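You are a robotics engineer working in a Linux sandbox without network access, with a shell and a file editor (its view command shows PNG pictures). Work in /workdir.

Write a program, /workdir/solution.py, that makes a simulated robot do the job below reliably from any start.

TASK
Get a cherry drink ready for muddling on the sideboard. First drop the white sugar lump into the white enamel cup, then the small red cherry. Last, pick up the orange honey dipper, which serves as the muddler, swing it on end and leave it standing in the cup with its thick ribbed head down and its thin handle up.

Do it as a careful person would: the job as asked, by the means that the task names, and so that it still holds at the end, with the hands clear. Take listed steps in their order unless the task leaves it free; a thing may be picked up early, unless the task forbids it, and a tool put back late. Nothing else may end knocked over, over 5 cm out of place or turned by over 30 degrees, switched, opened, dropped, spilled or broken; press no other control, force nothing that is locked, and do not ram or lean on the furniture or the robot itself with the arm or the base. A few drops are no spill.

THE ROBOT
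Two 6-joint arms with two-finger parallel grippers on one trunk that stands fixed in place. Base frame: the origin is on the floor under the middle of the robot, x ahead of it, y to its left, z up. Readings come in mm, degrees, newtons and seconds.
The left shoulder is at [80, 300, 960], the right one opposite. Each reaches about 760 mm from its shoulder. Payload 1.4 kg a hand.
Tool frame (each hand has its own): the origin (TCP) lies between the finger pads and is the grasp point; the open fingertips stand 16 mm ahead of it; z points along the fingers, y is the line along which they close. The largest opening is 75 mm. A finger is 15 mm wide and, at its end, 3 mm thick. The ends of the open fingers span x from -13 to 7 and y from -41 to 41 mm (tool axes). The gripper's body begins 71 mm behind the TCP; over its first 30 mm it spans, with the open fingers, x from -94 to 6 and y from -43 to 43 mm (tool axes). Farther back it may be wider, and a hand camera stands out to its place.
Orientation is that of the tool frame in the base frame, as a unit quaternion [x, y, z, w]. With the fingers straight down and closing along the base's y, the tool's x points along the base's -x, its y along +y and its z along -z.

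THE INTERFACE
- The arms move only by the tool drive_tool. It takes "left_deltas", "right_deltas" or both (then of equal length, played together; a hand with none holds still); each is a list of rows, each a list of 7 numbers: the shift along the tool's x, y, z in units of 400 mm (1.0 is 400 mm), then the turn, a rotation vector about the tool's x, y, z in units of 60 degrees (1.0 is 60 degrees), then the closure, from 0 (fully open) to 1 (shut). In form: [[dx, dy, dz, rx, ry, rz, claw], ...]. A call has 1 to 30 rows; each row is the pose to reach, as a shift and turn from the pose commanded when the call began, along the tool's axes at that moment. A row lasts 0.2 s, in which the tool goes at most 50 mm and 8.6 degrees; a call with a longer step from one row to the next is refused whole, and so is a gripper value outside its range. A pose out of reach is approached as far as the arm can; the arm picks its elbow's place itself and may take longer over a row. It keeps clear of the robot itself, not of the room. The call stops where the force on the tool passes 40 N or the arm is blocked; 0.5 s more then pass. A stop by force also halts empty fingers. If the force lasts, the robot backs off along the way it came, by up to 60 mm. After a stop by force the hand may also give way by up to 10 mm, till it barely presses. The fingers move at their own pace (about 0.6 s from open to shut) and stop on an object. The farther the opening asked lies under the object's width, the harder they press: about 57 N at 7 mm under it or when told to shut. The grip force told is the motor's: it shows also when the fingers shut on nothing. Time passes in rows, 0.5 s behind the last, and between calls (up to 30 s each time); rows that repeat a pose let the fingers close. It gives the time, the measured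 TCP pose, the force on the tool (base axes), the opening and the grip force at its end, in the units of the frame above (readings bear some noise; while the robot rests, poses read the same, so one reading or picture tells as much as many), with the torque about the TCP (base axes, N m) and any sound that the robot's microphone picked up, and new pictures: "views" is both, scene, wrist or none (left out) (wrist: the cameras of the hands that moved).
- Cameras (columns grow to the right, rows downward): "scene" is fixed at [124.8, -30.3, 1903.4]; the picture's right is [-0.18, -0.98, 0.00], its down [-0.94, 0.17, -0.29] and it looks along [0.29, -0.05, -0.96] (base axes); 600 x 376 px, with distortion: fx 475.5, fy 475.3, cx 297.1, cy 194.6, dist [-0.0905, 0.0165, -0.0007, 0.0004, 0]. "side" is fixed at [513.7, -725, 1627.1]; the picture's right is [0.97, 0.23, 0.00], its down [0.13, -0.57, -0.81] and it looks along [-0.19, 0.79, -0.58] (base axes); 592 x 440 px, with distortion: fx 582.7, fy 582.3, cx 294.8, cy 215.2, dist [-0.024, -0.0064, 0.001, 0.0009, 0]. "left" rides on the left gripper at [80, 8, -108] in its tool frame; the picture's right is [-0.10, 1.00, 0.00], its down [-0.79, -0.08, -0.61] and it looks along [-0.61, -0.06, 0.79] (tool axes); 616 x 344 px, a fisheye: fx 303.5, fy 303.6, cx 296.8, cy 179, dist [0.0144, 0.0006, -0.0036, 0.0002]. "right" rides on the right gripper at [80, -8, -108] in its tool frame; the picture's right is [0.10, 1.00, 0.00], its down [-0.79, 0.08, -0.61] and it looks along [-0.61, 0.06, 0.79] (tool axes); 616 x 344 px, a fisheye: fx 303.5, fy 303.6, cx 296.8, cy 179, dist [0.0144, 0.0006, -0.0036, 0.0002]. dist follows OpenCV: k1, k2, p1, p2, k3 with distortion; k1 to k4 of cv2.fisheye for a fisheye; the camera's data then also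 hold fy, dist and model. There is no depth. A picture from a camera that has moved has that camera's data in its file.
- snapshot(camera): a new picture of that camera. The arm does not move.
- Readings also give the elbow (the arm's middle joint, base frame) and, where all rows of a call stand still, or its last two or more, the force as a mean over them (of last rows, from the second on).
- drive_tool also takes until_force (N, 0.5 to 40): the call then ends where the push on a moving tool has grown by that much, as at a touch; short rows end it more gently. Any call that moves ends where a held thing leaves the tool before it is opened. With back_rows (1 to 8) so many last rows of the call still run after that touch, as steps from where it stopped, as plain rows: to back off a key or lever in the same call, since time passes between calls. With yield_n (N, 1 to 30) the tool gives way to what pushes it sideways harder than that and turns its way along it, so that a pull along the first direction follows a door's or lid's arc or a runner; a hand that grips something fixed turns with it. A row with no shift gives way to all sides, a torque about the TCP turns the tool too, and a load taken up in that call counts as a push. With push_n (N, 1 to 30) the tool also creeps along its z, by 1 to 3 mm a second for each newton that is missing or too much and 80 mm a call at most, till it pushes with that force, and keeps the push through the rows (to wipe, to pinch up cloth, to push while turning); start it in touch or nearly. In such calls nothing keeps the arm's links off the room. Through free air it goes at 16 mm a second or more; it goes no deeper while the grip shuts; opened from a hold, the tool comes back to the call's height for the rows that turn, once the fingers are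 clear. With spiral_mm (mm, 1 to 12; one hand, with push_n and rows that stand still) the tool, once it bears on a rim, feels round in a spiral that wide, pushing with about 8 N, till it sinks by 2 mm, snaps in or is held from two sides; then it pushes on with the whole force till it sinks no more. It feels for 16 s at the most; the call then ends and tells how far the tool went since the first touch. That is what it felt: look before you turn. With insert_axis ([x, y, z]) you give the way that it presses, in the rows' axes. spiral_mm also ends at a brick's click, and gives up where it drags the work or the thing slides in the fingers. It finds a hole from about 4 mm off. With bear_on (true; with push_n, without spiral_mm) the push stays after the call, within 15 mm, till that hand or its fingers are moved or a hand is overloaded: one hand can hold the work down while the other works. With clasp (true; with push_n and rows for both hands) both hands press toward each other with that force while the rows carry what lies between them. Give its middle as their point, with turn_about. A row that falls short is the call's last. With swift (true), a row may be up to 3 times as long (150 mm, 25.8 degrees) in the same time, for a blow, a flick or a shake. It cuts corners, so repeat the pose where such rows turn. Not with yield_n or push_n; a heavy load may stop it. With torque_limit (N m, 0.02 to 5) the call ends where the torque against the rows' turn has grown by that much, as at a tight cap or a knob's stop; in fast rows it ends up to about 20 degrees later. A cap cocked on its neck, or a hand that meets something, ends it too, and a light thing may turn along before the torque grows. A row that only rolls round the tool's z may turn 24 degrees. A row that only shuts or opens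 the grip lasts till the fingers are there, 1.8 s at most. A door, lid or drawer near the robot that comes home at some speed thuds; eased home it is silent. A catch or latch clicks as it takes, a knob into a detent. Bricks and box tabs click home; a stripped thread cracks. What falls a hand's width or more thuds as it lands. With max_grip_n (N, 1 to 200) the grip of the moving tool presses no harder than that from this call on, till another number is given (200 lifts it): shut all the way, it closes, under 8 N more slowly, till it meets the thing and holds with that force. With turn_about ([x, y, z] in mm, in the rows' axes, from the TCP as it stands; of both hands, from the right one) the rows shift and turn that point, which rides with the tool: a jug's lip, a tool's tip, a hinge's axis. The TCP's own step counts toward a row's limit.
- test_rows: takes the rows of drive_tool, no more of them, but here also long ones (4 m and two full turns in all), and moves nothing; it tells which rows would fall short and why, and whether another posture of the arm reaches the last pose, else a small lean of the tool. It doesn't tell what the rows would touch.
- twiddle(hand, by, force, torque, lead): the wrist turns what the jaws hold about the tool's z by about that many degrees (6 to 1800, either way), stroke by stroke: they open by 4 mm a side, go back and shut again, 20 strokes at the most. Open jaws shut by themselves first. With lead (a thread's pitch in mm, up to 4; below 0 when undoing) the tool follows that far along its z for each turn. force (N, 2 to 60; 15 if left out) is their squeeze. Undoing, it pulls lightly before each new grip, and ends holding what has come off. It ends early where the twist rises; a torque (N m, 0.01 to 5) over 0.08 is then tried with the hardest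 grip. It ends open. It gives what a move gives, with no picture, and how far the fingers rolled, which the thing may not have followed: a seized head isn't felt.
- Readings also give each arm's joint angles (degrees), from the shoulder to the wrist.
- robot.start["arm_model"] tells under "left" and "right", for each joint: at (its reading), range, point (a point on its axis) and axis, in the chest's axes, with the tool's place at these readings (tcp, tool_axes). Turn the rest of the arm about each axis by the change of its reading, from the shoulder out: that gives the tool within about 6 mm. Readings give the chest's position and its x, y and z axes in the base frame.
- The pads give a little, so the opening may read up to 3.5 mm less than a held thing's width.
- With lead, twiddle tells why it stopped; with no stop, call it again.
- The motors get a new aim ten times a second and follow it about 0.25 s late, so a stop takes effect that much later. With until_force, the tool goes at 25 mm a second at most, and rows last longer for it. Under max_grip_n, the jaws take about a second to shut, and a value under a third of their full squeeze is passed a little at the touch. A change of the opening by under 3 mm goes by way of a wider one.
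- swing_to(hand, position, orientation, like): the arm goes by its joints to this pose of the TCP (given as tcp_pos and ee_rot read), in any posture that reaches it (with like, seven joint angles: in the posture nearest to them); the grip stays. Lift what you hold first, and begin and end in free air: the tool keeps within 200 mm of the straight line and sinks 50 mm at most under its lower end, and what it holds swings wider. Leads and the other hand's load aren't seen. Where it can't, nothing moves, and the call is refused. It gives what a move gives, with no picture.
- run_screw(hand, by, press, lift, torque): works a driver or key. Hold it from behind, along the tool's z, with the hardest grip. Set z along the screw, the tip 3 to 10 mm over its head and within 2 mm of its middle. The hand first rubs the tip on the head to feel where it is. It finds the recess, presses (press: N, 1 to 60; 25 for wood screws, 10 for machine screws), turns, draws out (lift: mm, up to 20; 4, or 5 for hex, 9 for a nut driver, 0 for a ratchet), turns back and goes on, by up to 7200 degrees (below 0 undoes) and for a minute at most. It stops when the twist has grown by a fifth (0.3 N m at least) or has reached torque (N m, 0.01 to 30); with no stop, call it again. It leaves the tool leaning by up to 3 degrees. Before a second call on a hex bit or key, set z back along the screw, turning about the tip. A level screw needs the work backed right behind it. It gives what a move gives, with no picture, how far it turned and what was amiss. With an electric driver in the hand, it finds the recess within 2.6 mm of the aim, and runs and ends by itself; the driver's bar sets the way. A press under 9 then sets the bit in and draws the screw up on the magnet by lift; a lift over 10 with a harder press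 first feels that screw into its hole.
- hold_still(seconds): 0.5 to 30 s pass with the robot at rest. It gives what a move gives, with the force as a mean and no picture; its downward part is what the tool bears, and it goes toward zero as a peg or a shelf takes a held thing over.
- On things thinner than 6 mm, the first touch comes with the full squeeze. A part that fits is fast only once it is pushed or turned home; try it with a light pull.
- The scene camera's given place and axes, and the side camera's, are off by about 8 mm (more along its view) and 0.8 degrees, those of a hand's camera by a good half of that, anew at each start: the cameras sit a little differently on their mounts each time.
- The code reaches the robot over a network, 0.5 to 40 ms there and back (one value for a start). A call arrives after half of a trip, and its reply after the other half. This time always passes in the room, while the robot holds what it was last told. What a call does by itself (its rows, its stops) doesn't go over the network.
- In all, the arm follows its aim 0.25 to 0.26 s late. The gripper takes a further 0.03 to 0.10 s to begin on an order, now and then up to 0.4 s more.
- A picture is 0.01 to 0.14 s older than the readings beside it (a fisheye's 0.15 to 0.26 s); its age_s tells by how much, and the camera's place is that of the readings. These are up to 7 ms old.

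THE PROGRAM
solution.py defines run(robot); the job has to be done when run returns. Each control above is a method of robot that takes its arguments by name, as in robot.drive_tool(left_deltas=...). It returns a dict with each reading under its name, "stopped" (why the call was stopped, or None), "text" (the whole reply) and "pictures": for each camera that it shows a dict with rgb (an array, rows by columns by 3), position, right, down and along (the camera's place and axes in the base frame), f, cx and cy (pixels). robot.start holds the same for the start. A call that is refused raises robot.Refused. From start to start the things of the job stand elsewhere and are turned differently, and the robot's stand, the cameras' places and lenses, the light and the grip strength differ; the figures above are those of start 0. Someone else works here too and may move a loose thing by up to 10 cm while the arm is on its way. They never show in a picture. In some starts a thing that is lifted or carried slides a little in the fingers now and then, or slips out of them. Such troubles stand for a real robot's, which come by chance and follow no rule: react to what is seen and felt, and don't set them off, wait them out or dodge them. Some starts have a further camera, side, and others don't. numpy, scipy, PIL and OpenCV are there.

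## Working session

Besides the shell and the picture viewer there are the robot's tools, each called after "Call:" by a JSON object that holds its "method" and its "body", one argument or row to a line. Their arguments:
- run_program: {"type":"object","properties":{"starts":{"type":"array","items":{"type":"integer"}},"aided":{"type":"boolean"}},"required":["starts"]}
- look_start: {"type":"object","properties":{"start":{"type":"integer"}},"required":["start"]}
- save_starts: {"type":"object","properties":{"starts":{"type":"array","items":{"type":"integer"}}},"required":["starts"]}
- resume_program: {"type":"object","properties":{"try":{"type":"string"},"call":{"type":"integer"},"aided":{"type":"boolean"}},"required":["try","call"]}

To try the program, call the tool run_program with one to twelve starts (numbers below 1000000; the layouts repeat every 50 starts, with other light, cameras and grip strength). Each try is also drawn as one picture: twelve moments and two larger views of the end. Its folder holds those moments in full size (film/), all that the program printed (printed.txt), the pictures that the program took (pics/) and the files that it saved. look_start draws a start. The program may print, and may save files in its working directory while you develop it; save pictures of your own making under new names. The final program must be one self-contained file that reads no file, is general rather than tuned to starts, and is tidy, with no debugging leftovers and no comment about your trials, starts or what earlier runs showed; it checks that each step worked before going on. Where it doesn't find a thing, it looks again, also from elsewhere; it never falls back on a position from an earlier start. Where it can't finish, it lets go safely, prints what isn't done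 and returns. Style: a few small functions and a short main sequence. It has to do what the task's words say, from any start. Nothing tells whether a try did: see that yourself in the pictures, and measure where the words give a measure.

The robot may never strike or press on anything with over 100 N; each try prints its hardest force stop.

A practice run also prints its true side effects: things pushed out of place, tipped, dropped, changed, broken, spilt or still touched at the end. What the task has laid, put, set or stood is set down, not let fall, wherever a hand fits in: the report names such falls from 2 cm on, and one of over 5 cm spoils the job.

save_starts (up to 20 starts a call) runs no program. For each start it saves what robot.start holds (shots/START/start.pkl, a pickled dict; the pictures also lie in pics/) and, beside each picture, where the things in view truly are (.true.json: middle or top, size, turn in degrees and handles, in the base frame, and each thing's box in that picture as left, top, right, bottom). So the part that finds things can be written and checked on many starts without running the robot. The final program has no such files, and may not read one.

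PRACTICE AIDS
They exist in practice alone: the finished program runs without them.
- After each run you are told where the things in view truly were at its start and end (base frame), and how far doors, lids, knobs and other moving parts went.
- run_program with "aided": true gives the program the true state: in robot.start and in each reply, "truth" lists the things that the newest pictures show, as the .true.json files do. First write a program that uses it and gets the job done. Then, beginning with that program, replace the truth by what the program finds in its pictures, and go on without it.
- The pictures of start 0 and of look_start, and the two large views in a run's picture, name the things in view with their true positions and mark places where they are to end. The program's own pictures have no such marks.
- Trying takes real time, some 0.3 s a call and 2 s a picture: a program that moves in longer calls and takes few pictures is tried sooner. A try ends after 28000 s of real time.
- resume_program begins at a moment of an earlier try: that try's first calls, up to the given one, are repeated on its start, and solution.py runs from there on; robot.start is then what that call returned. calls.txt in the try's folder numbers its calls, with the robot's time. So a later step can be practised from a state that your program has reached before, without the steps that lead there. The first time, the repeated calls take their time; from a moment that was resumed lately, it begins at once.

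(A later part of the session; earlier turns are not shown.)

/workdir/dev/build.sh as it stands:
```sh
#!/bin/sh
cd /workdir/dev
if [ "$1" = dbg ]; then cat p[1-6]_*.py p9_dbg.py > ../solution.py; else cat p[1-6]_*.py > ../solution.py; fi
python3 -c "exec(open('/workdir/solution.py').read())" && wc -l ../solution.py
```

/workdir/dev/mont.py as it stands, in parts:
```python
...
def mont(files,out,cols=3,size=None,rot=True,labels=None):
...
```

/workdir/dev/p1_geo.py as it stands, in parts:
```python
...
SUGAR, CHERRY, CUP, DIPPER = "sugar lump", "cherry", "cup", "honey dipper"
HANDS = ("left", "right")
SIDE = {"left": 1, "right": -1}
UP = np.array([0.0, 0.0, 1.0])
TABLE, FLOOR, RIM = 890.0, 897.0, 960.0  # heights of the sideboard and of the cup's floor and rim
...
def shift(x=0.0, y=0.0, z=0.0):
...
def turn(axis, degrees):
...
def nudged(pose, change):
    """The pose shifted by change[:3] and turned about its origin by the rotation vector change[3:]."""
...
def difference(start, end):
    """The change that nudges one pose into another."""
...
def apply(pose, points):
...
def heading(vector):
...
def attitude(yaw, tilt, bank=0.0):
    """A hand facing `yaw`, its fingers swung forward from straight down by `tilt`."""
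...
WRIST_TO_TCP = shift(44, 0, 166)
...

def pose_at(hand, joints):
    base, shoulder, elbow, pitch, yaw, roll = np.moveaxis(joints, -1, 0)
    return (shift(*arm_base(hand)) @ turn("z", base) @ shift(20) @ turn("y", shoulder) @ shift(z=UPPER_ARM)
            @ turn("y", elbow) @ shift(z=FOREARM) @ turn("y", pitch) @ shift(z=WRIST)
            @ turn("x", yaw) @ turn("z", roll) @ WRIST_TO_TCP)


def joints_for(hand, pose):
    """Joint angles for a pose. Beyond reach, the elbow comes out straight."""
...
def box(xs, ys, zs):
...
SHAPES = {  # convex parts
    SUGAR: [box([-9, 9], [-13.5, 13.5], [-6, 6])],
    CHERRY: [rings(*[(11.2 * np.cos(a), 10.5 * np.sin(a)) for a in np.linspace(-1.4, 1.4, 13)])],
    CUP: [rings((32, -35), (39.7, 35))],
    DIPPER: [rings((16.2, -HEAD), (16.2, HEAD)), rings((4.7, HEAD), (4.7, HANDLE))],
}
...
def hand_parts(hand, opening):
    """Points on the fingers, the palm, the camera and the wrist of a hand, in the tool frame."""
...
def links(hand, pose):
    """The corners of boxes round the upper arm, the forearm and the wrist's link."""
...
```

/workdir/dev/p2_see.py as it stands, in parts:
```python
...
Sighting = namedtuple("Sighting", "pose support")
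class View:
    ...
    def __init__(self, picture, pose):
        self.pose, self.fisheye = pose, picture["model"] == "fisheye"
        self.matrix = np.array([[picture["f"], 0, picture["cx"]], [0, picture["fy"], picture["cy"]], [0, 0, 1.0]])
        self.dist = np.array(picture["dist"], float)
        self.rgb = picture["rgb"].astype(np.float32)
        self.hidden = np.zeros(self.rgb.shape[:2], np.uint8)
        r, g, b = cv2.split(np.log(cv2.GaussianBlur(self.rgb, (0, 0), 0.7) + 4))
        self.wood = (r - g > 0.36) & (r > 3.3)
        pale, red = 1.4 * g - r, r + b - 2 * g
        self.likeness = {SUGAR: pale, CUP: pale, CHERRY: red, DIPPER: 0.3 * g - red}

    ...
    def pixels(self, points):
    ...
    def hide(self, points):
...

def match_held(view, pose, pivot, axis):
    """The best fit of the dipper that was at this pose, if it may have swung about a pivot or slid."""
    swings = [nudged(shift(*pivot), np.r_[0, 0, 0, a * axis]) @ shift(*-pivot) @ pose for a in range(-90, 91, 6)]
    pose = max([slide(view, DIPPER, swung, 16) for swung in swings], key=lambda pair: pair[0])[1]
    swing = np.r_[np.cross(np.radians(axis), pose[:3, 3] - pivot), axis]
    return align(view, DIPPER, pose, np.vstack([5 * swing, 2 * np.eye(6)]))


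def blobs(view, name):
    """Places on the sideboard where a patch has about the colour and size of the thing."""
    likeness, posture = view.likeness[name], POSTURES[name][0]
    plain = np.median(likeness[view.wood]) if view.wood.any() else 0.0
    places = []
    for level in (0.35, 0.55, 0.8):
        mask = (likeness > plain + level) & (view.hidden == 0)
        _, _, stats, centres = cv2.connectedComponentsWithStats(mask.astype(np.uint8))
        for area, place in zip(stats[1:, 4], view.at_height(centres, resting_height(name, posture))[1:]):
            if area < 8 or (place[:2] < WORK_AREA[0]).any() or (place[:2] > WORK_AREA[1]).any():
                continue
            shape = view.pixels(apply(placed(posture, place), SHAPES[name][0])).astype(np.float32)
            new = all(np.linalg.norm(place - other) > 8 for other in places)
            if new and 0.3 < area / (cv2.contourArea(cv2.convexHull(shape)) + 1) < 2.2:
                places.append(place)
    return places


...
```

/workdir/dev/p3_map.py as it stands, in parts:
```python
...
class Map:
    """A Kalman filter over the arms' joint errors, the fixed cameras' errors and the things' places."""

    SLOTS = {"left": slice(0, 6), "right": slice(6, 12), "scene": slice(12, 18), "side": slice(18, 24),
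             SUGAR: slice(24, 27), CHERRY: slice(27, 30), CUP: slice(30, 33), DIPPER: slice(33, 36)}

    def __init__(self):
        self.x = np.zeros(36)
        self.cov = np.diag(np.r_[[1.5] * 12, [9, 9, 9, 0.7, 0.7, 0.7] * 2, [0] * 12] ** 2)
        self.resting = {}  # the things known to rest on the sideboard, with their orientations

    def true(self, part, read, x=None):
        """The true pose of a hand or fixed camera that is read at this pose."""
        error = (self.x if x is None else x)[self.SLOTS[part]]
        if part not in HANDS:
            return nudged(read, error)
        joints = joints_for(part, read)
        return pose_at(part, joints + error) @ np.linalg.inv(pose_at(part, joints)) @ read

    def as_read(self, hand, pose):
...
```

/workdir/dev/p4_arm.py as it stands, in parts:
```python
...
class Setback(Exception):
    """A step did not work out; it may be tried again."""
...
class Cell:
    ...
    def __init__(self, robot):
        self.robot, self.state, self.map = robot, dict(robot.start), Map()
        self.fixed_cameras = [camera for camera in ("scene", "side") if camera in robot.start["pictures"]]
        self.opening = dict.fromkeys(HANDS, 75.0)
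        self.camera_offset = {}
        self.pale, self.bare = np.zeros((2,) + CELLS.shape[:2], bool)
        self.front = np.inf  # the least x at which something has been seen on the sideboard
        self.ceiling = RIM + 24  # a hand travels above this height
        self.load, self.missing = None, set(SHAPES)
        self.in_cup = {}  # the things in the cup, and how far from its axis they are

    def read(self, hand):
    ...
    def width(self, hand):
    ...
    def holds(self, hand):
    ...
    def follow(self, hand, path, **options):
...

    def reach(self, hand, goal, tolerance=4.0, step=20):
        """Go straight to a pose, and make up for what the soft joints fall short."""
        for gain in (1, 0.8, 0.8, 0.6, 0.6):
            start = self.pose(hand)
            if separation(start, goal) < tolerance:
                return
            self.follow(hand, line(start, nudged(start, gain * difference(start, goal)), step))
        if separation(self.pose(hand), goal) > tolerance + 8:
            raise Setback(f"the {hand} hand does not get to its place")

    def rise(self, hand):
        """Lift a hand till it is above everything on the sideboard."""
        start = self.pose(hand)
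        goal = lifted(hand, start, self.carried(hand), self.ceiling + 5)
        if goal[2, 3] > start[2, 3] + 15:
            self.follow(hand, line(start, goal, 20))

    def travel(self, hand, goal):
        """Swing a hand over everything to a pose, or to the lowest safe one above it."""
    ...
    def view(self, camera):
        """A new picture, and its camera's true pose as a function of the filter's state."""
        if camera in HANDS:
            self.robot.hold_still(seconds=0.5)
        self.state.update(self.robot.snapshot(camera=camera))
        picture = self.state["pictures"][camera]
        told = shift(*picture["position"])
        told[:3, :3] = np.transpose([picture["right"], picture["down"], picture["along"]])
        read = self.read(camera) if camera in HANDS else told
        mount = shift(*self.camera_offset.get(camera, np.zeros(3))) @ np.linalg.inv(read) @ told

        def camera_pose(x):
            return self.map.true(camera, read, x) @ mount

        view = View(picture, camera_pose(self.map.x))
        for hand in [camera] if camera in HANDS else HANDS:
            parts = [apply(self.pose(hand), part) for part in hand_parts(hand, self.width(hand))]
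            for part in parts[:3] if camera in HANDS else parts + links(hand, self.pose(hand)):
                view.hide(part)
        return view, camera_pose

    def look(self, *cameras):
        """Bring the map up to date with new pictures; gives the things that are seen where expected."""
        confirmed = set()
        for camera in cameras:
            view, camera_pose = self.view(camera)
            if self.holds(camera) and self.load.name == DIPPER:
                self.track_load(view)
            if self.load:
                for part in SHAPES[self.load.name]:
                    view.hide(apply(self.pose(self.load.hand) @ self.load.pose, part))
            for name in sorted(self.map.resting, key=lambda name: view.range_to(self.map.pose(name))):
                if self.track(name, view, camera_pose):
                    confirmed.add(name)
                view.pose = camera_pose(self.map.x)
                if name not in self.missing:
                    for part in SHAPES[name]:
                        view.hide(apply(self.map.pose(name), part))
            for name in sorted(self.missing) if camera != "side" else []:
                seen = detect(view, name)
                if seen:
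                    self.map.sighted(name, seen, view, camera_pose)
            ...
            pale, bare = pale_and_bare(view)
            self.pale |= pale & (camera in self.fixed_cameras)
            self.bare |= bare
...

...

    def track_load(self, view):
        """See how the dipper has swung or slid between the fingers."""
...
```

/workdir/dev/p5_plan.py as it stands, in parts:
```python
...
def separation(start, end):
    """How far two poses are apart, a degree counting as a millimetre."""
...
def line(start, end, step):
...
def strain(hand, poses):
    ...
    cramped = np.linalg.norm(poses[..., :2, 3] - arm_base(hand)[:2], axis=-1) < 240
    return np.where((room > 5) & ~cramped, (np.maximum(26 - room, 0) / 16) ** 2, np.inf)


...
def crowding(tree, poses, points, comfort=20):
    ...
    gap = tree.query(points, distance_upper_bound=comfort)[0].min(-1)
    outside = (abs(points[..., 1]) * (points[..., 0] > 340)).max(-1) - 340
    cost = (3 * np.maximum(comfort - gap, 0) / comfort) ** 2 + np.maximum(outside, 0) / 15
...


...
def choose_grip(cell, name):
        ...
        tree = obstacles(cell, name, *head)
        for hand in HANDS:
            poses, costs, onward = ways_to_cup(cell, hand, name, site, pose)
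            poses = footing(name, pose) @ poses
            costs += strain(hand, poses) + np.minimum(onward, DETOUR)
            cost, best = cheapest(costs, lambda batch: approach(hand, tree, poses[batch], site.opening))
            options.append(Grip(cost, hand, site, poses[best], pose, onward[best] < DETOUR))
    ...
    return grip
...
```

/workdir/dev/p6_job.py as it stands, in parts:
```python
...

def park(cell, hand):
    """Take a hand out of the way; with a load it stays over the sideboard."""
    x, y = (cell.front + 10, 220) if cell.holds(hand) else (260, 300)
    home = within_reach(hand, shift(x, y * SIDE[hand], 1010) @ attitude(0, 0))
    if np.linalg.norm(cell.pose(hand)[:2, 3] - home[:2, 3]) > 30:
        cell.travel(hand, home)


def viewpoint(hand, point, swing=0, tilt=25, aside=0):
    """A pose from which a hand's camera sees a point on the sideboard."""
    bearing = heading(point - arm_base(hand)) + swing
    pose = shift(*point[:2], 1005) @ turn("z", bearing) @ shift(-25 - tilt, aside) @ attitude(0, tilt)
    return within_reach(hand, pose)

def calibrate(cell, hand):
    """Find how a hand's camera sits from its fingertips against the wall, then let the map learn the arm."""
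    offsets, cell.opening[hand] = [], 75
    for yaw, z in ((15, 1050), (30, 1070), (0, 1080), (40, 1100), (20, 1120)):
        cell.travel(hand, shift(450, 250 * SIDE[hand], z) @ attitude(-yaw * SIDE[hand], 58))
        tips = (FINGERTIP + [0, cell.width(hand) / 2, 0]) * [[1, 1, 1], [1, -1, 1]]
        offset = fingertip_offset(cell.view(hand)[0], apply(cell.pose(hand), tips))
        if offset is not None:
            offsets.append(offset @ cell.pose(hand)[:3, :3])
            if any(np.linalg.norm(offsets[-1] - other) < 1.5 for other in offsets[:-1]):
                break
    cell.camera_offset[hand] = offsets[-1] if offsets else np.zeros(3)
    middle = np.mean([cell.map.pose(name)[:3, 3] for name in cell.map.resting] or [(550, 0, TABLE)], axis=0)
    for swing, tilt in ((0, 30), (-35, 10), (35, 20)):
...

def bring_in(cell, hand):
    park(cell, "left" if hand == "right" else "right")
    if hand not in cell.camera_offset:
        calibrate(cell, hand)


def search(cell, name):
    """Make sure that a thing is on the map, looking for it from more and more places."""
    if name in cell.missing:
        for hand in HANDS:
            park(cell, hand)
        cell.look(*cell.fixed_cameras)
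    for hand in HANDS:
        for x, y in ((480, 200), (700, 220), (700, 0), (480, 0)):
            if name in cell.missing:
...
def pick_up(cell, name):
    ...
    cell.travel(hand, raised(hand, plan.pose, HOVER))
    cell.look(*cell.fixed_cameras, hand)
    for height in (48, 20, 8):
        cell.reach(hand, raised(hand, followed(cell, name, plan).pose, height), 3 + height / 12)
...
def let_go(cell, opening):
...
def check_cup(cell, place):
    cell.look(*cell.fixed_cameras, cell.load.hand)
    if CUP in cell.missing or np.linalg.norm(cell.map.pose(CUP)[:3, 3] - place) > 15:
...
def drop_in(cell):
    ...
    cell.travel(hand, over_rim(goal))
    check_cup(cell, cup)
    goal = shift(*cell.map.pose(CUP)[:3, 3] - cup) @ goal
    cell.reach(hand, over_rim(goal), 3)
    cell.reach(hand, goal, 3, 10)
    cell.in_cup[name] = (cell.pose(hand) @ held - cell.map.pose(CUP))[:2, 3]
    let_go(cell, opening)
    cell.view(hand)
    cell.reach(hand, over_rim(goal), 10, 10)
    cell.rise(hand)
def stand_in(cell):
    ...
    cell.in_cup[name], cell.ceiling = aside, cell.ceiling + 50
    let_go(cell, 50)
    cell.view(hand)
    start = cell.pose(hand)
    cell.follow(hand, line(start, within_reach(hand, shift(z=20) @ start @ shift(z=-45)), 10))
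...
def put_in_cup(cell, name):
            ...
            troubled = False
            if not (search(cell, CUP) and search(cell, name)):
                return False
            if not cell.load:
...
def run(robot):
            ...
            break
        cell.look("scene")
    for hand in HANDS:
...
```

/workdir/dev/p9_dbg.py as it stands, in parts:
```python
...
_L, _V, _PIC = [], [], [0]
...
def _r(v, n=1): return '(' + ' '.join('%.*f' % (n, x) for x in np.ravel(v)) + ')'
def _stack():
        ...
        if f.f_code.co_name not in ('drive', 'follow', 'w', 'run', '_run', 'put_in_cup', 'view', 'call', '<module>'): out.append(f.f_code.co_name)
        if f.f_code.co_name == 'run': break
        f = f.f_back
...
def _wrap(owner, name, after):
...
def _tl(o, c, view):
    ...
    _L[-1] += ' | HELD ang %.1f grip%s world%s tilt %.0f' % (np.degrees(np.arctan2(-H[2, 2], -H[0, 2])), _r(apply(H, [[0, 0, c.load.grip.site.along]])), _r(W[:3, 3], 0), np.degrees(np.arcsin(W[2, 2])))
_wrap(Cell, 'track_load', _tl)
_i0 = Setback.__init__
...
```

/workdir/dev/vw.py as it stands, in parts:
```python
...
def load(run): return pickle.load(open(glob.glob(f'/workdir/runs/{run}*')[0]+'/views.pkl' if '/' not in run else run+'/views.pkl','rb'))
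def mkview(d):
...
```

```bash
cd /workdir && python3 dev/vw.py 008_start3 48 51 54 57 && awk '/PLAN honey/{f=1} f' runs/008_start4/log.txt | grep -E "HELD|PLAN|SETBACK|T:[a-z]|stand_in" | cut -c1-220 | head -50
```

```text
PLAN honey dipper right relay 0 cost 8.5 tilt 44 bank 5 (26 57 31 49 10 17)
PLAN honey dipper right relay 0 cost 8.5 tilt 44 bank 5 (26 56 33 48 12 19)
#147 view50 scene look<set_down T:hon(424 98 993 6 975) | cup e0.4 s0.90
#156 view52 scene look<search T:hon(424 138 906 0 890) | cup e0.6 s0.88 | hon e7.5 s0.90
PLAN honey dipper left direct 61 cost 0.5 tilt -12 bank -5 (-7 28 75 73 12 -84)
PLAN honey dipper left direct 61 cost 0.5 tilt -12 bank -5 (-7 28 75 73 12 -84)
#175 t178 travel<sight_cup<stand_in l n20 at (519 39 1069) err (-2.8 -0.1 9.4 -0.4 -0.9 0.1) low 102.7 F (-4 3 -4) w 9.3 35.5  
#176 view60 scene look<sight_cup<stand_in T:hon(483 51 1039 48 991) | cup e1.1 s0.95
#177 view61 side look<sight_cup<stand_in T: | cup e0.2 s1.00
#179 view62 left look<sight_cup<stand_in T: | HELD ang 10.4 grip(-4.8 1.8 -1.5) world(485 53 1028) tilt 48 | cup e5.5 s0.88
#180 t182 travel<stand_in l n10 at (604 68 1042) err (-2.5 -4.2 -23.6 1.4 2.8 -0.7) low 69.7 F (2 -1 -2) w 9.3 35.4  
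#181 t183 reach<travel<stand_in l n2 at (608 72 1074) err (0.8 0.4 7.9 -0.4 -0.9 0.0) low 100.8 F (-0 0 -2) w 9.3 35.3  
#182 t184 reach<stand_in l n1 at (607 73 1071) err (0.7 1.1 14.6 -0.8 -1.3 0.4) low 96.5 F (4 -2 2) w 9.3 35.6  
#183 t184 reach<stand_in l n1 at (606 73 1064) err (-0.5 1.1 4.7 -0.3 -0.5 0.1) low 90.9 F (-0 -1 2) w 9.3 35.7  
#184 t185 reach<stand_in l n1 at (607 72 1057) err (0.4 0.0 -0.9 0.2 -0.1 -0.0) low 84.6 F (-1 -0 1) w 9.3 35.4  
#185 view63 scene look<check_cup<stand_in T:sug(627 111 900 0 894) cup(635 105 925 0 890) che(643 93 904 19 889) hon(590 79 1029 91 978)
#186 view64 side look<check_cup<stand_in T: | cup e37.9 s1.00 NEW(650 98)
#188 view65 left look<check_cup<stand_in T: | HELD ang 53.1 grip(-1.8 4.6 -0.6) world(648 71 1014) tilt 47
SETBACK the cup has been moved
#190 t191 travel<sight_cup<stand_in l n9 at (560 60 1065) err (2.3 -2.4 -6.2 0.5 0.1 -0.2) low 87.9 F (10 -6 6) w 9.3 34.9  
#191 view66 scene look<sight_cup<stand_in T:hon(531 67 1051 56 1000) | cup e0.3 s0.95
#192 view67 side look<sight_cup<stand_in T:hon(530 67 1047 55 997) | cup e0.1 s0.91
#194 view68 left look<sight_cup<stand_in T:hon(526 69 1038 53 988) | HELD ang 25.3 grip(3.1 5.1 -3.7) world(535 71 1009) tilt 68 | cup e4.0 s0.80
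#195 t194 travel<stand_in l n6 at (652 93 1063) err (-3.2 -0.2 -8.8 -0.3 1.4 -0.2) low 84.9 F (9 -5 3) w 9.3 35.9  
#196 t195 reach<stand_in l n1 at (656 94 1065) err (1.5 1.0 3.0 -0.1 -0.4 0.1) low 86.9 F (-0 -1 0) w 9.3 35.5  
#197 t196 reach<stand_in l n1 at (656 93 1065) err (0.5 0.1 2.1 0.0 -0.3 0.0) low 86.6 F (4 -1 1) w 9.3 35.9  
#198 view69 scene look<check_cup<stand_in T:hon(632 102 1035 76 981)
#199 view70 side look<check_cup<stand_in T: | cup e0.2 s0.97
#201 view71 left look<check_cup<stand_in T: | HELD ang 25.3 grip(3.1 5.1 -3.7) world(652 99 1003) tilt 90
#202 view72 scene look<check_cup<stand_in T:
#203 view73 side look<check_cup<stand_in T: | cup e0.2 s0.98
#205 view74 left look<check_cup<stand_in T: | HELD ang 110.9 grip(11.1 -5.1 -2.2) world(709 83 1051) tilt 4
#206 t200 reach<stand_in l n5 at (650 97 1036) err (3.0 -1.6 12.9 -0.8 -2.1 -0.1) low 96.8 F (-1 -0 0) w 9.3 35.3  
#207 t201 reach<stand_in l n2 at (650 97 1036) err (2.4 -1.0 10.0 -0.7 -1.7 0.1) low 96.5 F (2 -2 2) w 9.3 35.3  
#208 t202 reach<stand_in l n2 at (650 97 1035) err (2.4 -0.8 9.6 -0.7 -1.5 0.0) low 96.4 F (5 -3 5) w 9.3 35.4  
#209 t203 reach<stand_in l n1 at (650 97 1035) err (1.6 -0.4 7.0 -0.4 -1.1 0.1) low 96.4 F (-0 -0 2) w 9.3 35.4  
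#210 t204 reach<stand_in l n1 at (649 97 1035) err (1.0 -0.5 6.8 -0.5 -1.0 0.0) low 96.5 F (6 -3 6) w 9.3 35.5  
SETBACK the left hand does not get to its place
#212 t208 travel<sight_cup<stand_in l n7 at (549 71 1002) err (-12.7 9.8 -47.2 4.3 9.2 -0.1) low 41.2 F (11 -5 4) w 9.3 35.0  
#214 view75 scene look<sight_cup<stand_in T:sug(517 77 960 20 949) cup(520 75 988 20 941) che(520 53 971 37 955) hon(528 74 1025 52 975)
#215 view76 side look<sight_cup<stand_in T:
#217 view77 left look<sight_cup<stand_in T:sug(534 60 900 0 894) cup(545 53 925 0 890) che(560 57 904 23 889) hon(529 74 1026 52 976) | HELD ang 110.9 grip(11.1 -5.1 -2.2) world(602 42 1018) tilt 27
SETBACK the cup is not where it was
#220 view78 scene look<search T:hon(390 221 1032 29 992) | cup e103.2 s0.90 NEW(559 47)
#221 view79 side look<search T:hon(391 220 1035 29 996) | cup e0.6 s0.93
#222 t217 travel<sight_cup<stand_in l n8 at (474 21 1065) err (-2.7 4.9 13.9 -0.9 0.0 0.8) low 108.3 F (-3 2 -2) w 9.3 35.3  
#224 view80 scene look<sight_cup<stand_in T:hon(445 28 1032 46 984) | cup e1.2 s0.94
#225 view81 side look<sight_cup<stand_in T: | cup e0.5 s1.02
#227 view82 left look<sight_cup<stand_in T: | HELD ang 88.1 grip(20.2 -0.7 -1.0) world(493 8 994) tilt 56 | cup e1.8 s0.90
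#229 t225 travel<set_down<stand_in l n20 at (441 125 1066) err (4.0 -1.9 -0.7 0.1 -1.1 -0.7) low 93.8 F (1 -0 0) w 9.3 34.8  
```

View /workdir/dev/a.jpg

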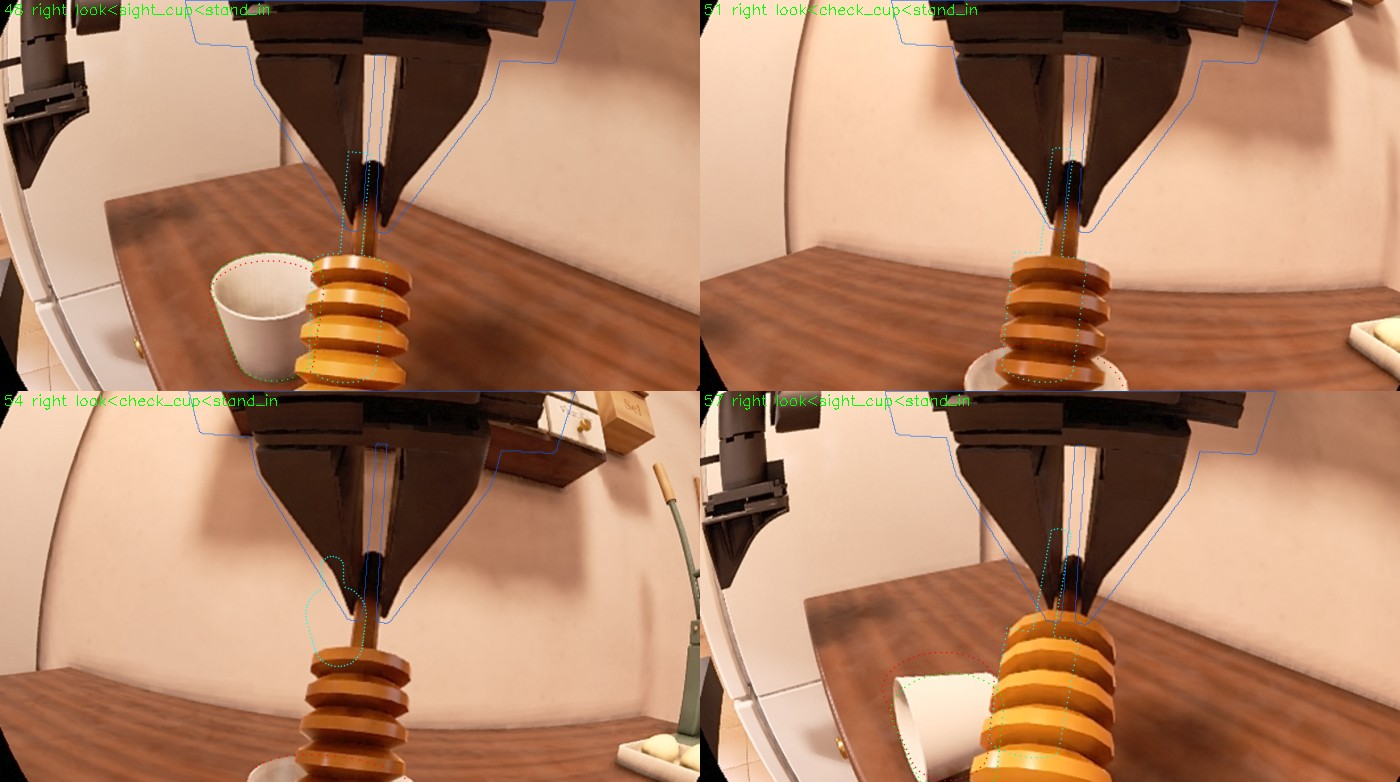

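```bash
cd /workdir
cat > /tmp/t_col.py <<'EOF'
import sys; sys.path.insert(0,'/workdir/dev')
from vw import *
ims=[];lab=[]
for run,ks in(('008_start3',(42,48,54)),('008_start4',(62,65,74)),('006',(20,)),('007',(41,62))):
    V=load(run)
    for k in ks:
        v=mkview(V[k]); r,g,b=cv2.split(np.log(cv2.GaussianBlur(v.rgb,(0,0),0.7)+4)); y=g-b
        print(run,k,V[k]['cam'],'wood',np.percentile(y[v.wood],[10,50,90,99]).round(2),'all',np.percentile(y,[10,50]).round(2),'max',np.percentile(y,99.8).round(2))
        ims.append(np.ascontiguousarray(cv2.applyColorMap(np.clip(y/2*255,0,255).astype(np.uint8),cv2.COLORMAP_TURBO)[::-1,::-1])); lab.append(f'{run} {k}')
mont(ims,'dev/a.jpg',cols=3,size=(440,246),labels=lab)
EOF
python3 /tmp/t_col.py
```

```text
008_start3 42 right wood [0.3  0.55 0.75 1.6 ] all [0.1  0.34] max 2.04
008_start3 48 right wood [0.32 0.53 0.85 1.97] all [0.18 0.32] max 2.15
008_start3 54 right wood [0.32 0.48 0.77 1.51] all [0.22 0.29] max 1.63
008_start4 62 left wood [0.3  0.48 0.99 2.05] all [0.22 0.3 ] max 2.13
008_start4 65 left wood [0.3  0.37 0.89 1.43] all [0.21 0.25] max 1.48
008_start4 74 left wood [0.29 0.36 0.8  1.4 ] all [0.21 0.24] max 1.44
006 20 left wood [0.29 0.46 0.63 1.11] all [0.16 0.26] max 1.5
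007 41 right wood [0.34 0.53 0.73 1.6 ] all [0.2 0.4] max 1.88
007 62 left wood [0.3  0.44 0.79 1.69] all [0.19 0.36] max 1.93
```

View /workdir/dev/a.jpg

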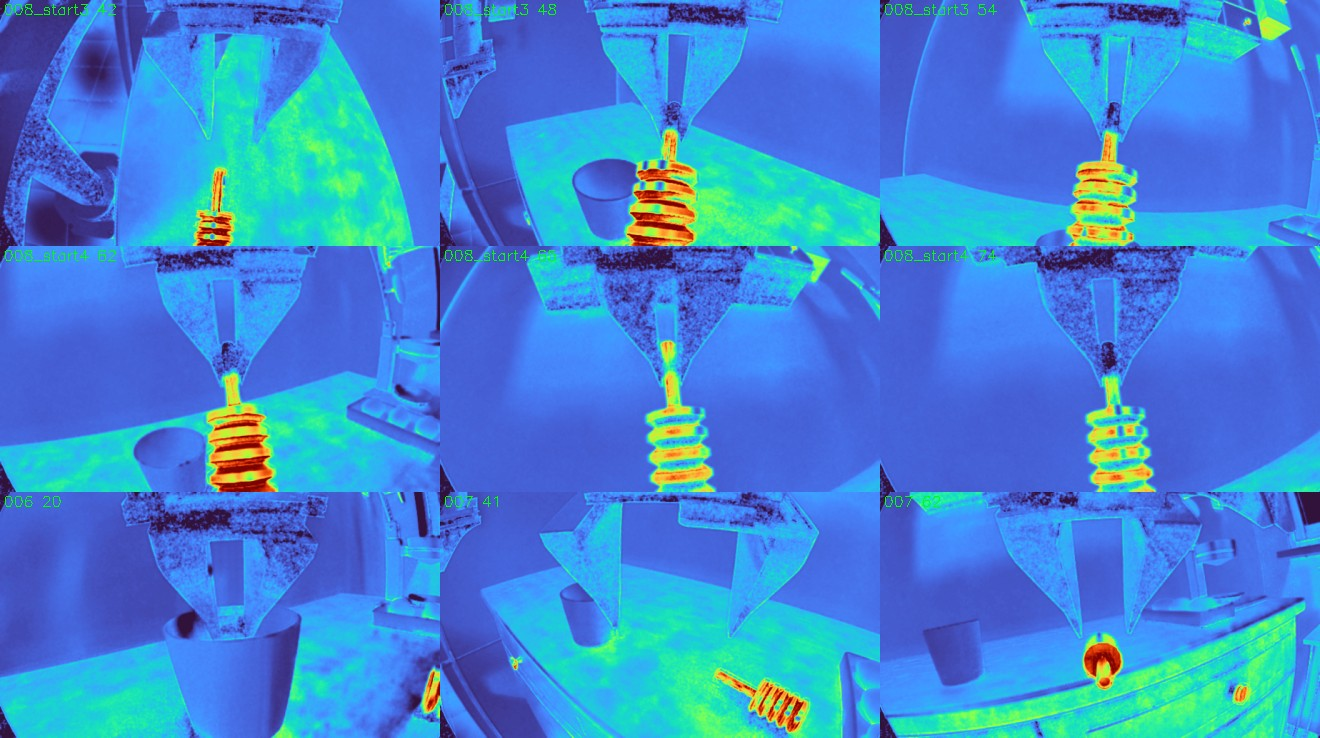

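```bash
cd /workdir && cat > dev/ed.py <<'EOF'
def sub(f,a,b):
    f='/workdir/dev/'+f; s=open(f).read(); assert s.count(a)==1,(f,a,s.count(a)); open(f,'w').write(s.replace(a,b))
def cut(f,a,b,new):
    f='/workdir/dev/'+f; s=open(f).read(); i=s.index(a); j=s.index(b,i) if b else len(s); open(f,'w').write(s[:i]+new+s[j:])
G,S,M,A,P,J,D='p1_geo.py p2_see.py p3_map.py p4_arm.py p5_plan.py p6_job.py p9_dbg.py'.split()
EOF
cd dev && python3 - <<'EOF'
from ed import *
sub(G,'SIDE = {"left": 1, "right": -1}\n','SIDE, OTHER = {"left": 1, "right": -1}, {"left": "right", "right": "left"}\n')
sub(G,'''def pose_at(hand''','''def home(hand):
    return np.array([330.0, 300.0 * SIDE[hand], 1100.0])


def pose_at(hand''')
sub(S,'''        pale, red = 1.4 * g - r, r + b - 2 * g
''','''        self.yellow = g - b - 0.6 * (r - g)
        pale, red = 1.4 * g - r, r + b - 2 * g
''')
cut(S,'def match_held','def blobs','''def match_held(view, tool, held, along):
    """The dipper's pose in a hand that best covers what is yellow: it may have swung about the grip, or slid."""
    yellow, shown = view.yellow - np.median(view.yellow), view.hidden == 0
    pivot = shift(*apply(held, [[0, 0, along]])[0])

    def moved(change):
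        return shift(change[1], 0, change[2]) @ pivot @ turn("y", change[0]) @ np.linalg.inv(pivot) @ held

    def covered(change):
        mask = np.zeros_like(view.hidden)
        for part in SHAPES[DIPPER]:
            corners = np.int32(16 * view.pixels(apply(tool @ moved(change), part)))
            cv2.fillConvexPoly(mask, cv2.convexHull(corners), 1, shift=4)
        return yellow[(mask > 0) & shown]

    def score(change):
        values = covered(change)
        return values.sum() / np.sqrt(len(values) + 50) * (1 - np.sum(np.square(change / [200, 45, 45])))

    best = max(box(range(-90, 91, 6), [-7, 0, 7], [-7, 0, 7]), key=score)
    for step in (4, 3, 2, 1, 1):
        best = max(best + box(*[[-step, 0, step]] * 3), key=score)
    return Sighting(moved(best), covered(best).sum() / (len(covered(best)) + 150))


''')
cut(M,'    SLOTS','    def true','''    SLOTS = {"left": slice(0, 6), "right": slice(6, 12), "scene": slice(12, 18),
             SUGAR: slice(18, 21), CHERRY: slice(21, 24), CUP: slice(24, 27), DIPPER: slice(27, 30)}

    def __init__(self):
        self.x = np.zeros(30)
        self.cov = np.diag(np.r_[[1.5] * 12, [9] * 3, [0.7] * 3, [0] * 12] ** 2)
        self.resting = {}  # the things known to rest on the sideboard, with their orientations

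''')
sub(M,"the fixed cameras' errors","the scene camera's errors")
sub(M,"of a hand or fixed camera that","of a hand or of the scene camera that")
sub(A,'''        self.fixed_cameras = [camera for camera in ("scene", "side") if camera in robot.start["pictures"]]
''','')
sub(A,'''        self.camera_offset = {}
''','''        self.camera_offset, self.learnt = {}, set()
''')
cut(A,'    def reach(self','    def rise','''    def reach(self, hand, goal, tolerance=4.0, step=20):
        """Go straight to a pose and make up for what the soft joints fall short, unless the hand is held up."""
        lead = np.zeros(6)
        for gain in (1, 0.8, 0.8, 0.6):
            start = self.pose(hand)
            if separation(start, goal) < tolerance:
                return
            aim = nudged(start, gain * difference(start, goal))
            self.follow(hand, line(start, aim, step))
            lead += difference(self.pose(hand), aim)
            if np.linalg.norm(lead[:3]) > 32:
                self.follow(hand, line(self.pose(hand), nudged(self.pose(hand), -lead), step))
                raise Setback(f"the {hand} hand is held up")

''')
sub(A,'''            self.follow(hand, line(start, goal, 20))
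''','''            self.follow(hand, line(start, goal, 20))
            self.reach(hand, goal, 16)
''')
sub(A,'''        for hand in [camera] if camera in HANDS else HANDS:
            parts = [apply(self.pose(hand), part) for part in hand_parts(hand, self.width(hand))]
            for part in parts[:3] if camera in HANDS else parts + links(hand, self.pose(hand)):
                view.hide(part)
''','''        for hand in HANDS:
            parts = [apply(self.pose(hand), part) for part in hand_parts(hand, self.width(hand))]
            for part in parts[:3] if camera == hand else parts + links(hand, self.pose(hand)) * (camera == "scene"):
                view.hide(part)
''')
sub(A,'''            if self.holds(camera) and self.load.name == DIPPER:
                self.track_load(view)
            if self.load:''','''            if self.load:''')
sub(A,'''            for name in sorted(self.missing) if camera != "side" else []:''','''            for name in sorted(self.missing):''')
sub(A,'''            self.pale |= pale & (camera in self.fixed_cameras)''','''            self.pale |= pale & (camera == "scene")''')
cut(A,'    def track_load',None,'''    def track_load(self, camera):
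        """See how the dipper has swung or slid between the fingers."""
        hand, _, held, grip = self.load
        seen = match_held(self.view(camera)[0], self.pose(hand), held, grip.site.along)
        return seen
''')
sub(P,'''    return np.where((room > 5) & ~cramped,''','''    cramped |= np.linalg.norm(poses[..., :2, 3] - home(OTHER[hand])[:2], axis=-1) < 170
    return np.where((room > 5) & ~cramped,''')
cut(J,'def park','def viewpoint','''def park(cell, hand):
    """Take a hand out of the way, its camera turned to the cup; with a load it stays over the sideboard."""
    place = np.array([cell.front + 10, 220 * SIDE[hand], 1060]) if cell.holds(hand) else home(hand)
    sight = (cell.map.pose(CUP)[:3, 3] if CUP in cell.map.resting else [600, 0, TABLE]) - place
    dip = np.degrees(np.arctan2(25 - sight[2], np.linalg.norm(sight[:2]) + 130))
    pose = shift(*place) @ attitude(np.clip(heading(sight), -55, 55), 72 - dip)
    if separation(cell.pose(hand), pose) > 16:
        cell.opening[hand] = 75 * (not cell.holds(hand))
        cell.travel(hand, pose)


''')
cut(J,'    """Find how a hand','    offsets, cell','''    """Find how a hand's camera sits, from its fingertips against the wall."""
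''')
cut(J,'    middle = np.mean','def search','''

def bring_in(cell, hand):
    """Let the other hand watch, and let the map learn this arm's errors from a few viewpoints."""
    park(cell, OTHER[hand])
    if hand not in cell.learnt:
        middle = np.mean([cell.map.pose(name)[:3, 3] for name in cell.map.resting] or [(550, 0, TABLE)], axis=0)
        for swing, tilt in ((0, 30), (-35, 10), (35, 20)):
            cell.travel(hand, viewpoint(hand, middle, swing * SIDE[hand], tilt) @ shift(z=-20))
            cell.look(hand)
        cell.learnt.add(hand)


''')
s=open(J).read()
s=s.replace('cell.look(*cell.fixed_cameras, hand)\n    for height','cell.look("scene", hand)\n    for height')
s=s.replace('cell.look(*cell.fixed_cameras, hand)','cell.look("scene", hand, OTHER[hand])').replace('cell.look(*cell.fixed_cameras, cell.load.hand)','cell.look("scene", cell.load.hand, OTHER[cell.load.hand])')
s=s.replace('cell.look(*cell.fixed_cameras)','cell.look("scene")')
open(J,'w').write(s)
sub(J,'''        check_cup(cell, cup)
    cell.reach(hand, shift(z=38) @ goal, 3, 10)
    cell.view(hand)
    down = -cell.pose(hand)[2, :3]
    cell.follow(hand, [cell.pose(hand)] * 20, push_n=2, insert_axis=down.tolist())
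    cell.view("scene")
''','''        check_cup(cell, cup)
        cell.track_load(hand), cell.track_load(OTHER[hand])
        break
    cell.reach(hand, shift(z=38) @ goal, 3, 10)
    cell.view(OTHER[hand])
    cell.follow(hand, line(cell.pose(hand), shift(z=-1) @ goal, 6))
    cell.view("scene")
''')
sub(J,'''    let_go(cell, 50)
    cell.view(hand)
''','''    let_go(cell, 50)
    cell.view(OTHER[hand])
''')
sub(J,'''10))
    cell.view(hand)
    cell.rise(hand)
''','''10))
    cell.view(OTHER[hand])
    cell.rise(hand)
''')
sub(J,'''    search(cell, CUP)
    cell.front''','''        calibrate(cell, hand)
    search(cell, CUP)
    cell.front''')
cut(D,'def _tl','_wrap(Cell, \'track_load','''def _tl(o, c, cam):
    for tag, H in (('was', c.load.pose), ('fit%.2f' % o.support, o.pose)):
        W = c.pose(c.load.hand) @ H
        _L[-1] += ' | HELD %s ang %.1f grip%s foot%s' % (tag, np.degrees(np.arctan2(-H[2, 2], -H[0, 2])), _r(apply(H, [[0, 0, c.load.grip.site.along]]), 0), _r(apply(W, [[0, 0, -26]]) - c.map.pose(CUP)[:3, 3] * [1, 1, 0], 0))
    _V[-1]['seen'].append((DIPPER, np.linalg.inv(_V[-1]['pose']) @ c.pose(c.load.hand) @ o.pose, o.support))
''')
sub(D,"        if f.f_code.co_name == 'run': break","        if f.f_code.co_name == 'run': break")
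EOF
cd .. && cat > /tmp/t.py <<'EOF'
import sys; sys.path.insert(0,'/workdir/dev')
from t_plan import *
np.set_printoptions(precision=0,suppress=True)
for cup in((400,200),(400,0),(400,-200),(750,200),(750,-200)):
    sight=np.array([*cup,925])-home('left'); dip=np.degrees(np.arctan2(25-sight[2],np.linalg.norm(sight[:2])+130))
    P=shift(*home('left'))@attitude(np.clip(heading(sight),-55,55),72-dip); print(cup,round(heading(sight)),round(72-dip),joints_for('left',P),np.vstack(links('left',P)).max(0),np.vstack(links('left',P)).min(0))
EOF
python3 /tmp/t.py; python3 - <<'EOF'
import json,glob,numpy as np
P={}
for i in range(40):
    for t in json.load(open(f'/workdir/shots/{i}/pics/000_scene.true.json'))['things']: P.setdefault(t['name'],[]).append(t['centre'][:2])
for n in('enamel cup','sugar lump','cherry','honey dipper'): print(n,np.percentile(P[n],[0,10,50,90,100],axis=0).T.round().tolist())
EOF
```

```text
(400, 200) -55 34 [ 11.  -5.  69. 101.  30.  62.] [ 357.  396. 1390.] [  4. 250. 918.]
(400, 0) -77 47 [ 19. -10.  78.  96.  45.  67.] [ 340.  433. 1370.] [-23. 236. 918.]
(400, -200) -82 55 [ 23. -11.  82.  94.  53.  71.] [ 331.  449. 1357.] [-31. 229. 918.]
(750, 200) -13 52 [  8. -32.  99.  63.  17.  14.] [ 293.  374. 1338.] [-121.  233.  918.]
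(750, -200) -50 58 [ 25. -16.  87.  86.  55.  63.] [ 322.  450. 1347.] [-53. 218. 918.]
enamel cup [[394.0, 444.0, 574.0, 639.0, 672.0], [-188.0, -68.0, 8.0, 78.0, 145.0]]
sugar lump [[338.0, 386.0, 488.0, 592.0, 699.0], [-17.0, 38.0, 137.0, 255.0, 300.0]]
cherry [[388.0, 473.0, 538.0, 660.0, 702.0], [23.0, 78.0, 191.0, 248.0, 308.0]]
honey dipper [[348.0, 402.0, 540.0, 650.0, 719.0], [-249.0, -216.0, -150.0, -58.0, 90.0]]
```

```bash
cd /workdir && python3 - <<'EOF'
import json,pickle,sys,cv2,numpy as np
sys.path.insert(0,'dev'); from mont import mont
out=[]
for i in range(40):
    th={t['name']:t for k in('scene','side') for t in json.load(open(f'shots/{i}/pics/000_{k}.true.json'))['things']} if __import__('os').path.exists(f'shots/{i}/pics/000_side.true.json') else {t['name']:t for t in json.load(open(f'shots/{i}/pics/000_scene.true.json'))['things']}
    d=th.get('boiled potato dish',{}).get('centre',[0,0]); s=pickle.load(open(f'shots/{i}/start.pkl','rb'))
    out.append((i,int(d[0]-496),int(d[1]+290),[int(v) for v in s['left_tcp_pos']]))
print([o for o in out if o[2]<=-100])
ids=[o[0] for o in out if o[2]==-150][:2]
ims=[cv2.imread(f'shots/{i}/pics/000_{k}.png') for i in ids for k in('scene','side')]
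mont([im for im in ims if im is not None],'dev/a.jpg',cols=2,size=(600,400),labels=[str(i) for i in ids for k in(0,1)])
EOF
```

```text
[(2, -50, -100, [305, 299, 1033]), (6, 100, -150, [398, 299, 885]), (11, 0, -150, [306, 300, 885]), (15, -50, -100, [305, 298, 1031]), (16, 50, -100, [306, 300, 885]), (20, 50, -100, [302, 302, 886]), (21, 50, -100, [305, 300, 885]), (24, 0, -150, [306, 301, 885]), (30, 0, -100, [307, 298, 885]), (36, 0, -150, [306, 300, 884]), (37, 0, -100, [306, 302, 885])]
```

View /workdir/dev/a.jpg

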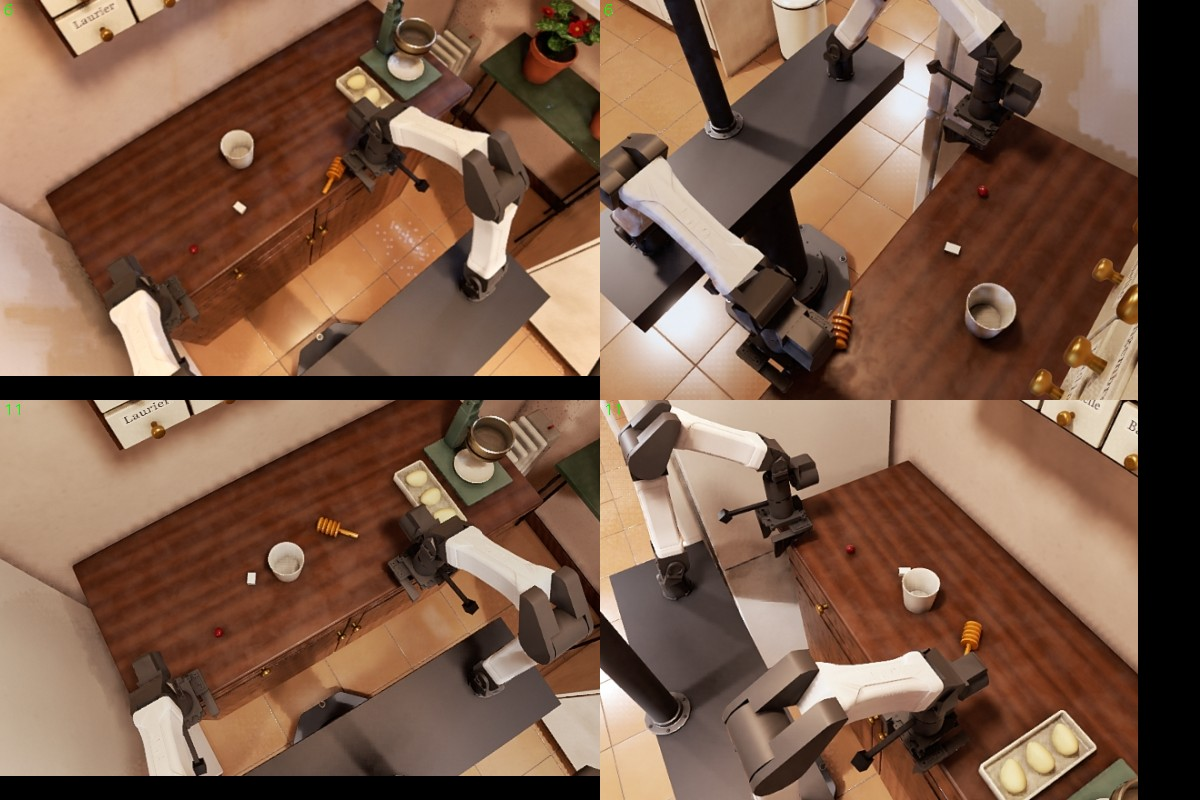

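```bash
cd /workdir/dev && python3 - <<'EOF'
from ed import *
sub(G,'''    return np.array([330.0, 300.0 * SIDE[hand], 1100.0])''','''    """Where the wrist of an idle arm stays."""
    return np.array([210.0, 305.0 * SIDE[hand], 1215.0])''')
cut(J,'    place = np.array([cell.front','    if separation(cell.pose(hand), pose) > 16','''    place = home(hand) + cell.holds(hand) * np.array([cell.front - 280, -60 * SIDE[hand], 0])
    sight = (cell.map.pose(CUP)[:3, 3] if CUP in cell.map.resting else [600, 0, 925]) - place
    dip = np.degrees(np.arctan2(-sight[2] - 130, np.linalg.norm(sight[:2]) + 35))
    pose = shift(*place) @ attitude(np.clip(heading(sight), -55, 55), 68 - dip) @ WRIST_TO_TCP
''')
sub(P,"home(OTHER[hand])[:2], axis=-1) < 170","home(OTHER[hand])[:2], axis=-1) < 240")
sub(P,"(points[..., 0] > 340)","(points[..., 0] > 180)")
sub(J,"shift(450, 250 * SIDE[hand], z)","shift(430, 230 * SIDE[hand], z)")
EOF
cd .. && cat > /tmp/t.py <<'EOF'
import sys; sys.path.insert(0,'/workdir/dev')
from t_plan import *
np.set_printoptions(precision=0,suppress=True)
for cup in((400,200),(400,0),(400,-200),(750,200),(750,-200)):
    sight=np.array([*cup,925])-home('left'); dip=np.degrees(np.arctan2(-sight[2]-130,np.linalg.norm(sight[:2])+35))
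    P=shift(*home('left'))@attitude(np.clip(heading(sight),-55,55),68-dip)@WRIST_TO_TCP; A=np.vstack(links('left',P)+[apply(P,q) for q in hand_parts('left',75)]); print(cup,round(heading(sight)),round(68-dip),joints_for('left',P),P[:3,3],A.max(0),A.min(0))
EOF
python3 /tmp/t.py; dev/build.sh dbg
```

```text
(400, 200) -29 36 [  2. -33. 100.  81.  17.  26.] [ 263.  276. 1054.] [ 332.  383. 1333.] [-121.  203.  918.]
(400, 0) -58 46 [  2. -32. 100.  83.  37.  47.] [ 261.  232. 1068.] [ 324.  396. 1334.] [-119.  177.  918.]
(400, -200) -69 52 [  2. -34. 101.  77.  42.  43.] [ 270.  219. 1079.] [ 326.  398. 1330.] [-126.  173.  918.]
(750, 200) -11 53 [  2. -38. 107.  60.  10.   8.] [ 313.  285. 1079.] [ 339.  374. 1315.] [-143.  226.  918.]
(750, -200) -43 56 [  2. -37. 105.  65.  36.  29.] [ 293.  227. 1086.] [ 338.  396. 1320.] [-138.  180.  918.]
1174 ../solution.py
```

```bash
cd /workdir && sed -i 's/np.array(\[210.0, 305.0 \* SIDE\[hand\], 1215.0\])/np.array([210.0, 290.0 * SIDE[hand], 1215.0])/' dev/p1_geo.py && dev/build.sh dbg && cat > dev/lg.py <<'EOF'
import sys,glob,re
pat=re.compile(sys.argv[2] if len(sys.argv)>2 else 'PLAN|SETBACK|SHORT|HELD|T:[a-z]|NEW|MISSING|CPU|Error|STOP')
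for f in sorted(glob.glob(f'/workdir/runs/{sys.argv[1]}*/log.txt')):
    print('==',f.split('/')[3]); last=None
    for l in open(f).read().split('\n'):
        if pat.search(l) and l!=last:
            print(re.sub(r'<(pick_up|stand_in|drop_in|bring_in)|look<','',l)[:int(sys.argv[3]) if len(sys.argv)>3 else 230]); last=l
EOF
```

```text
1174 ../solution.py
```

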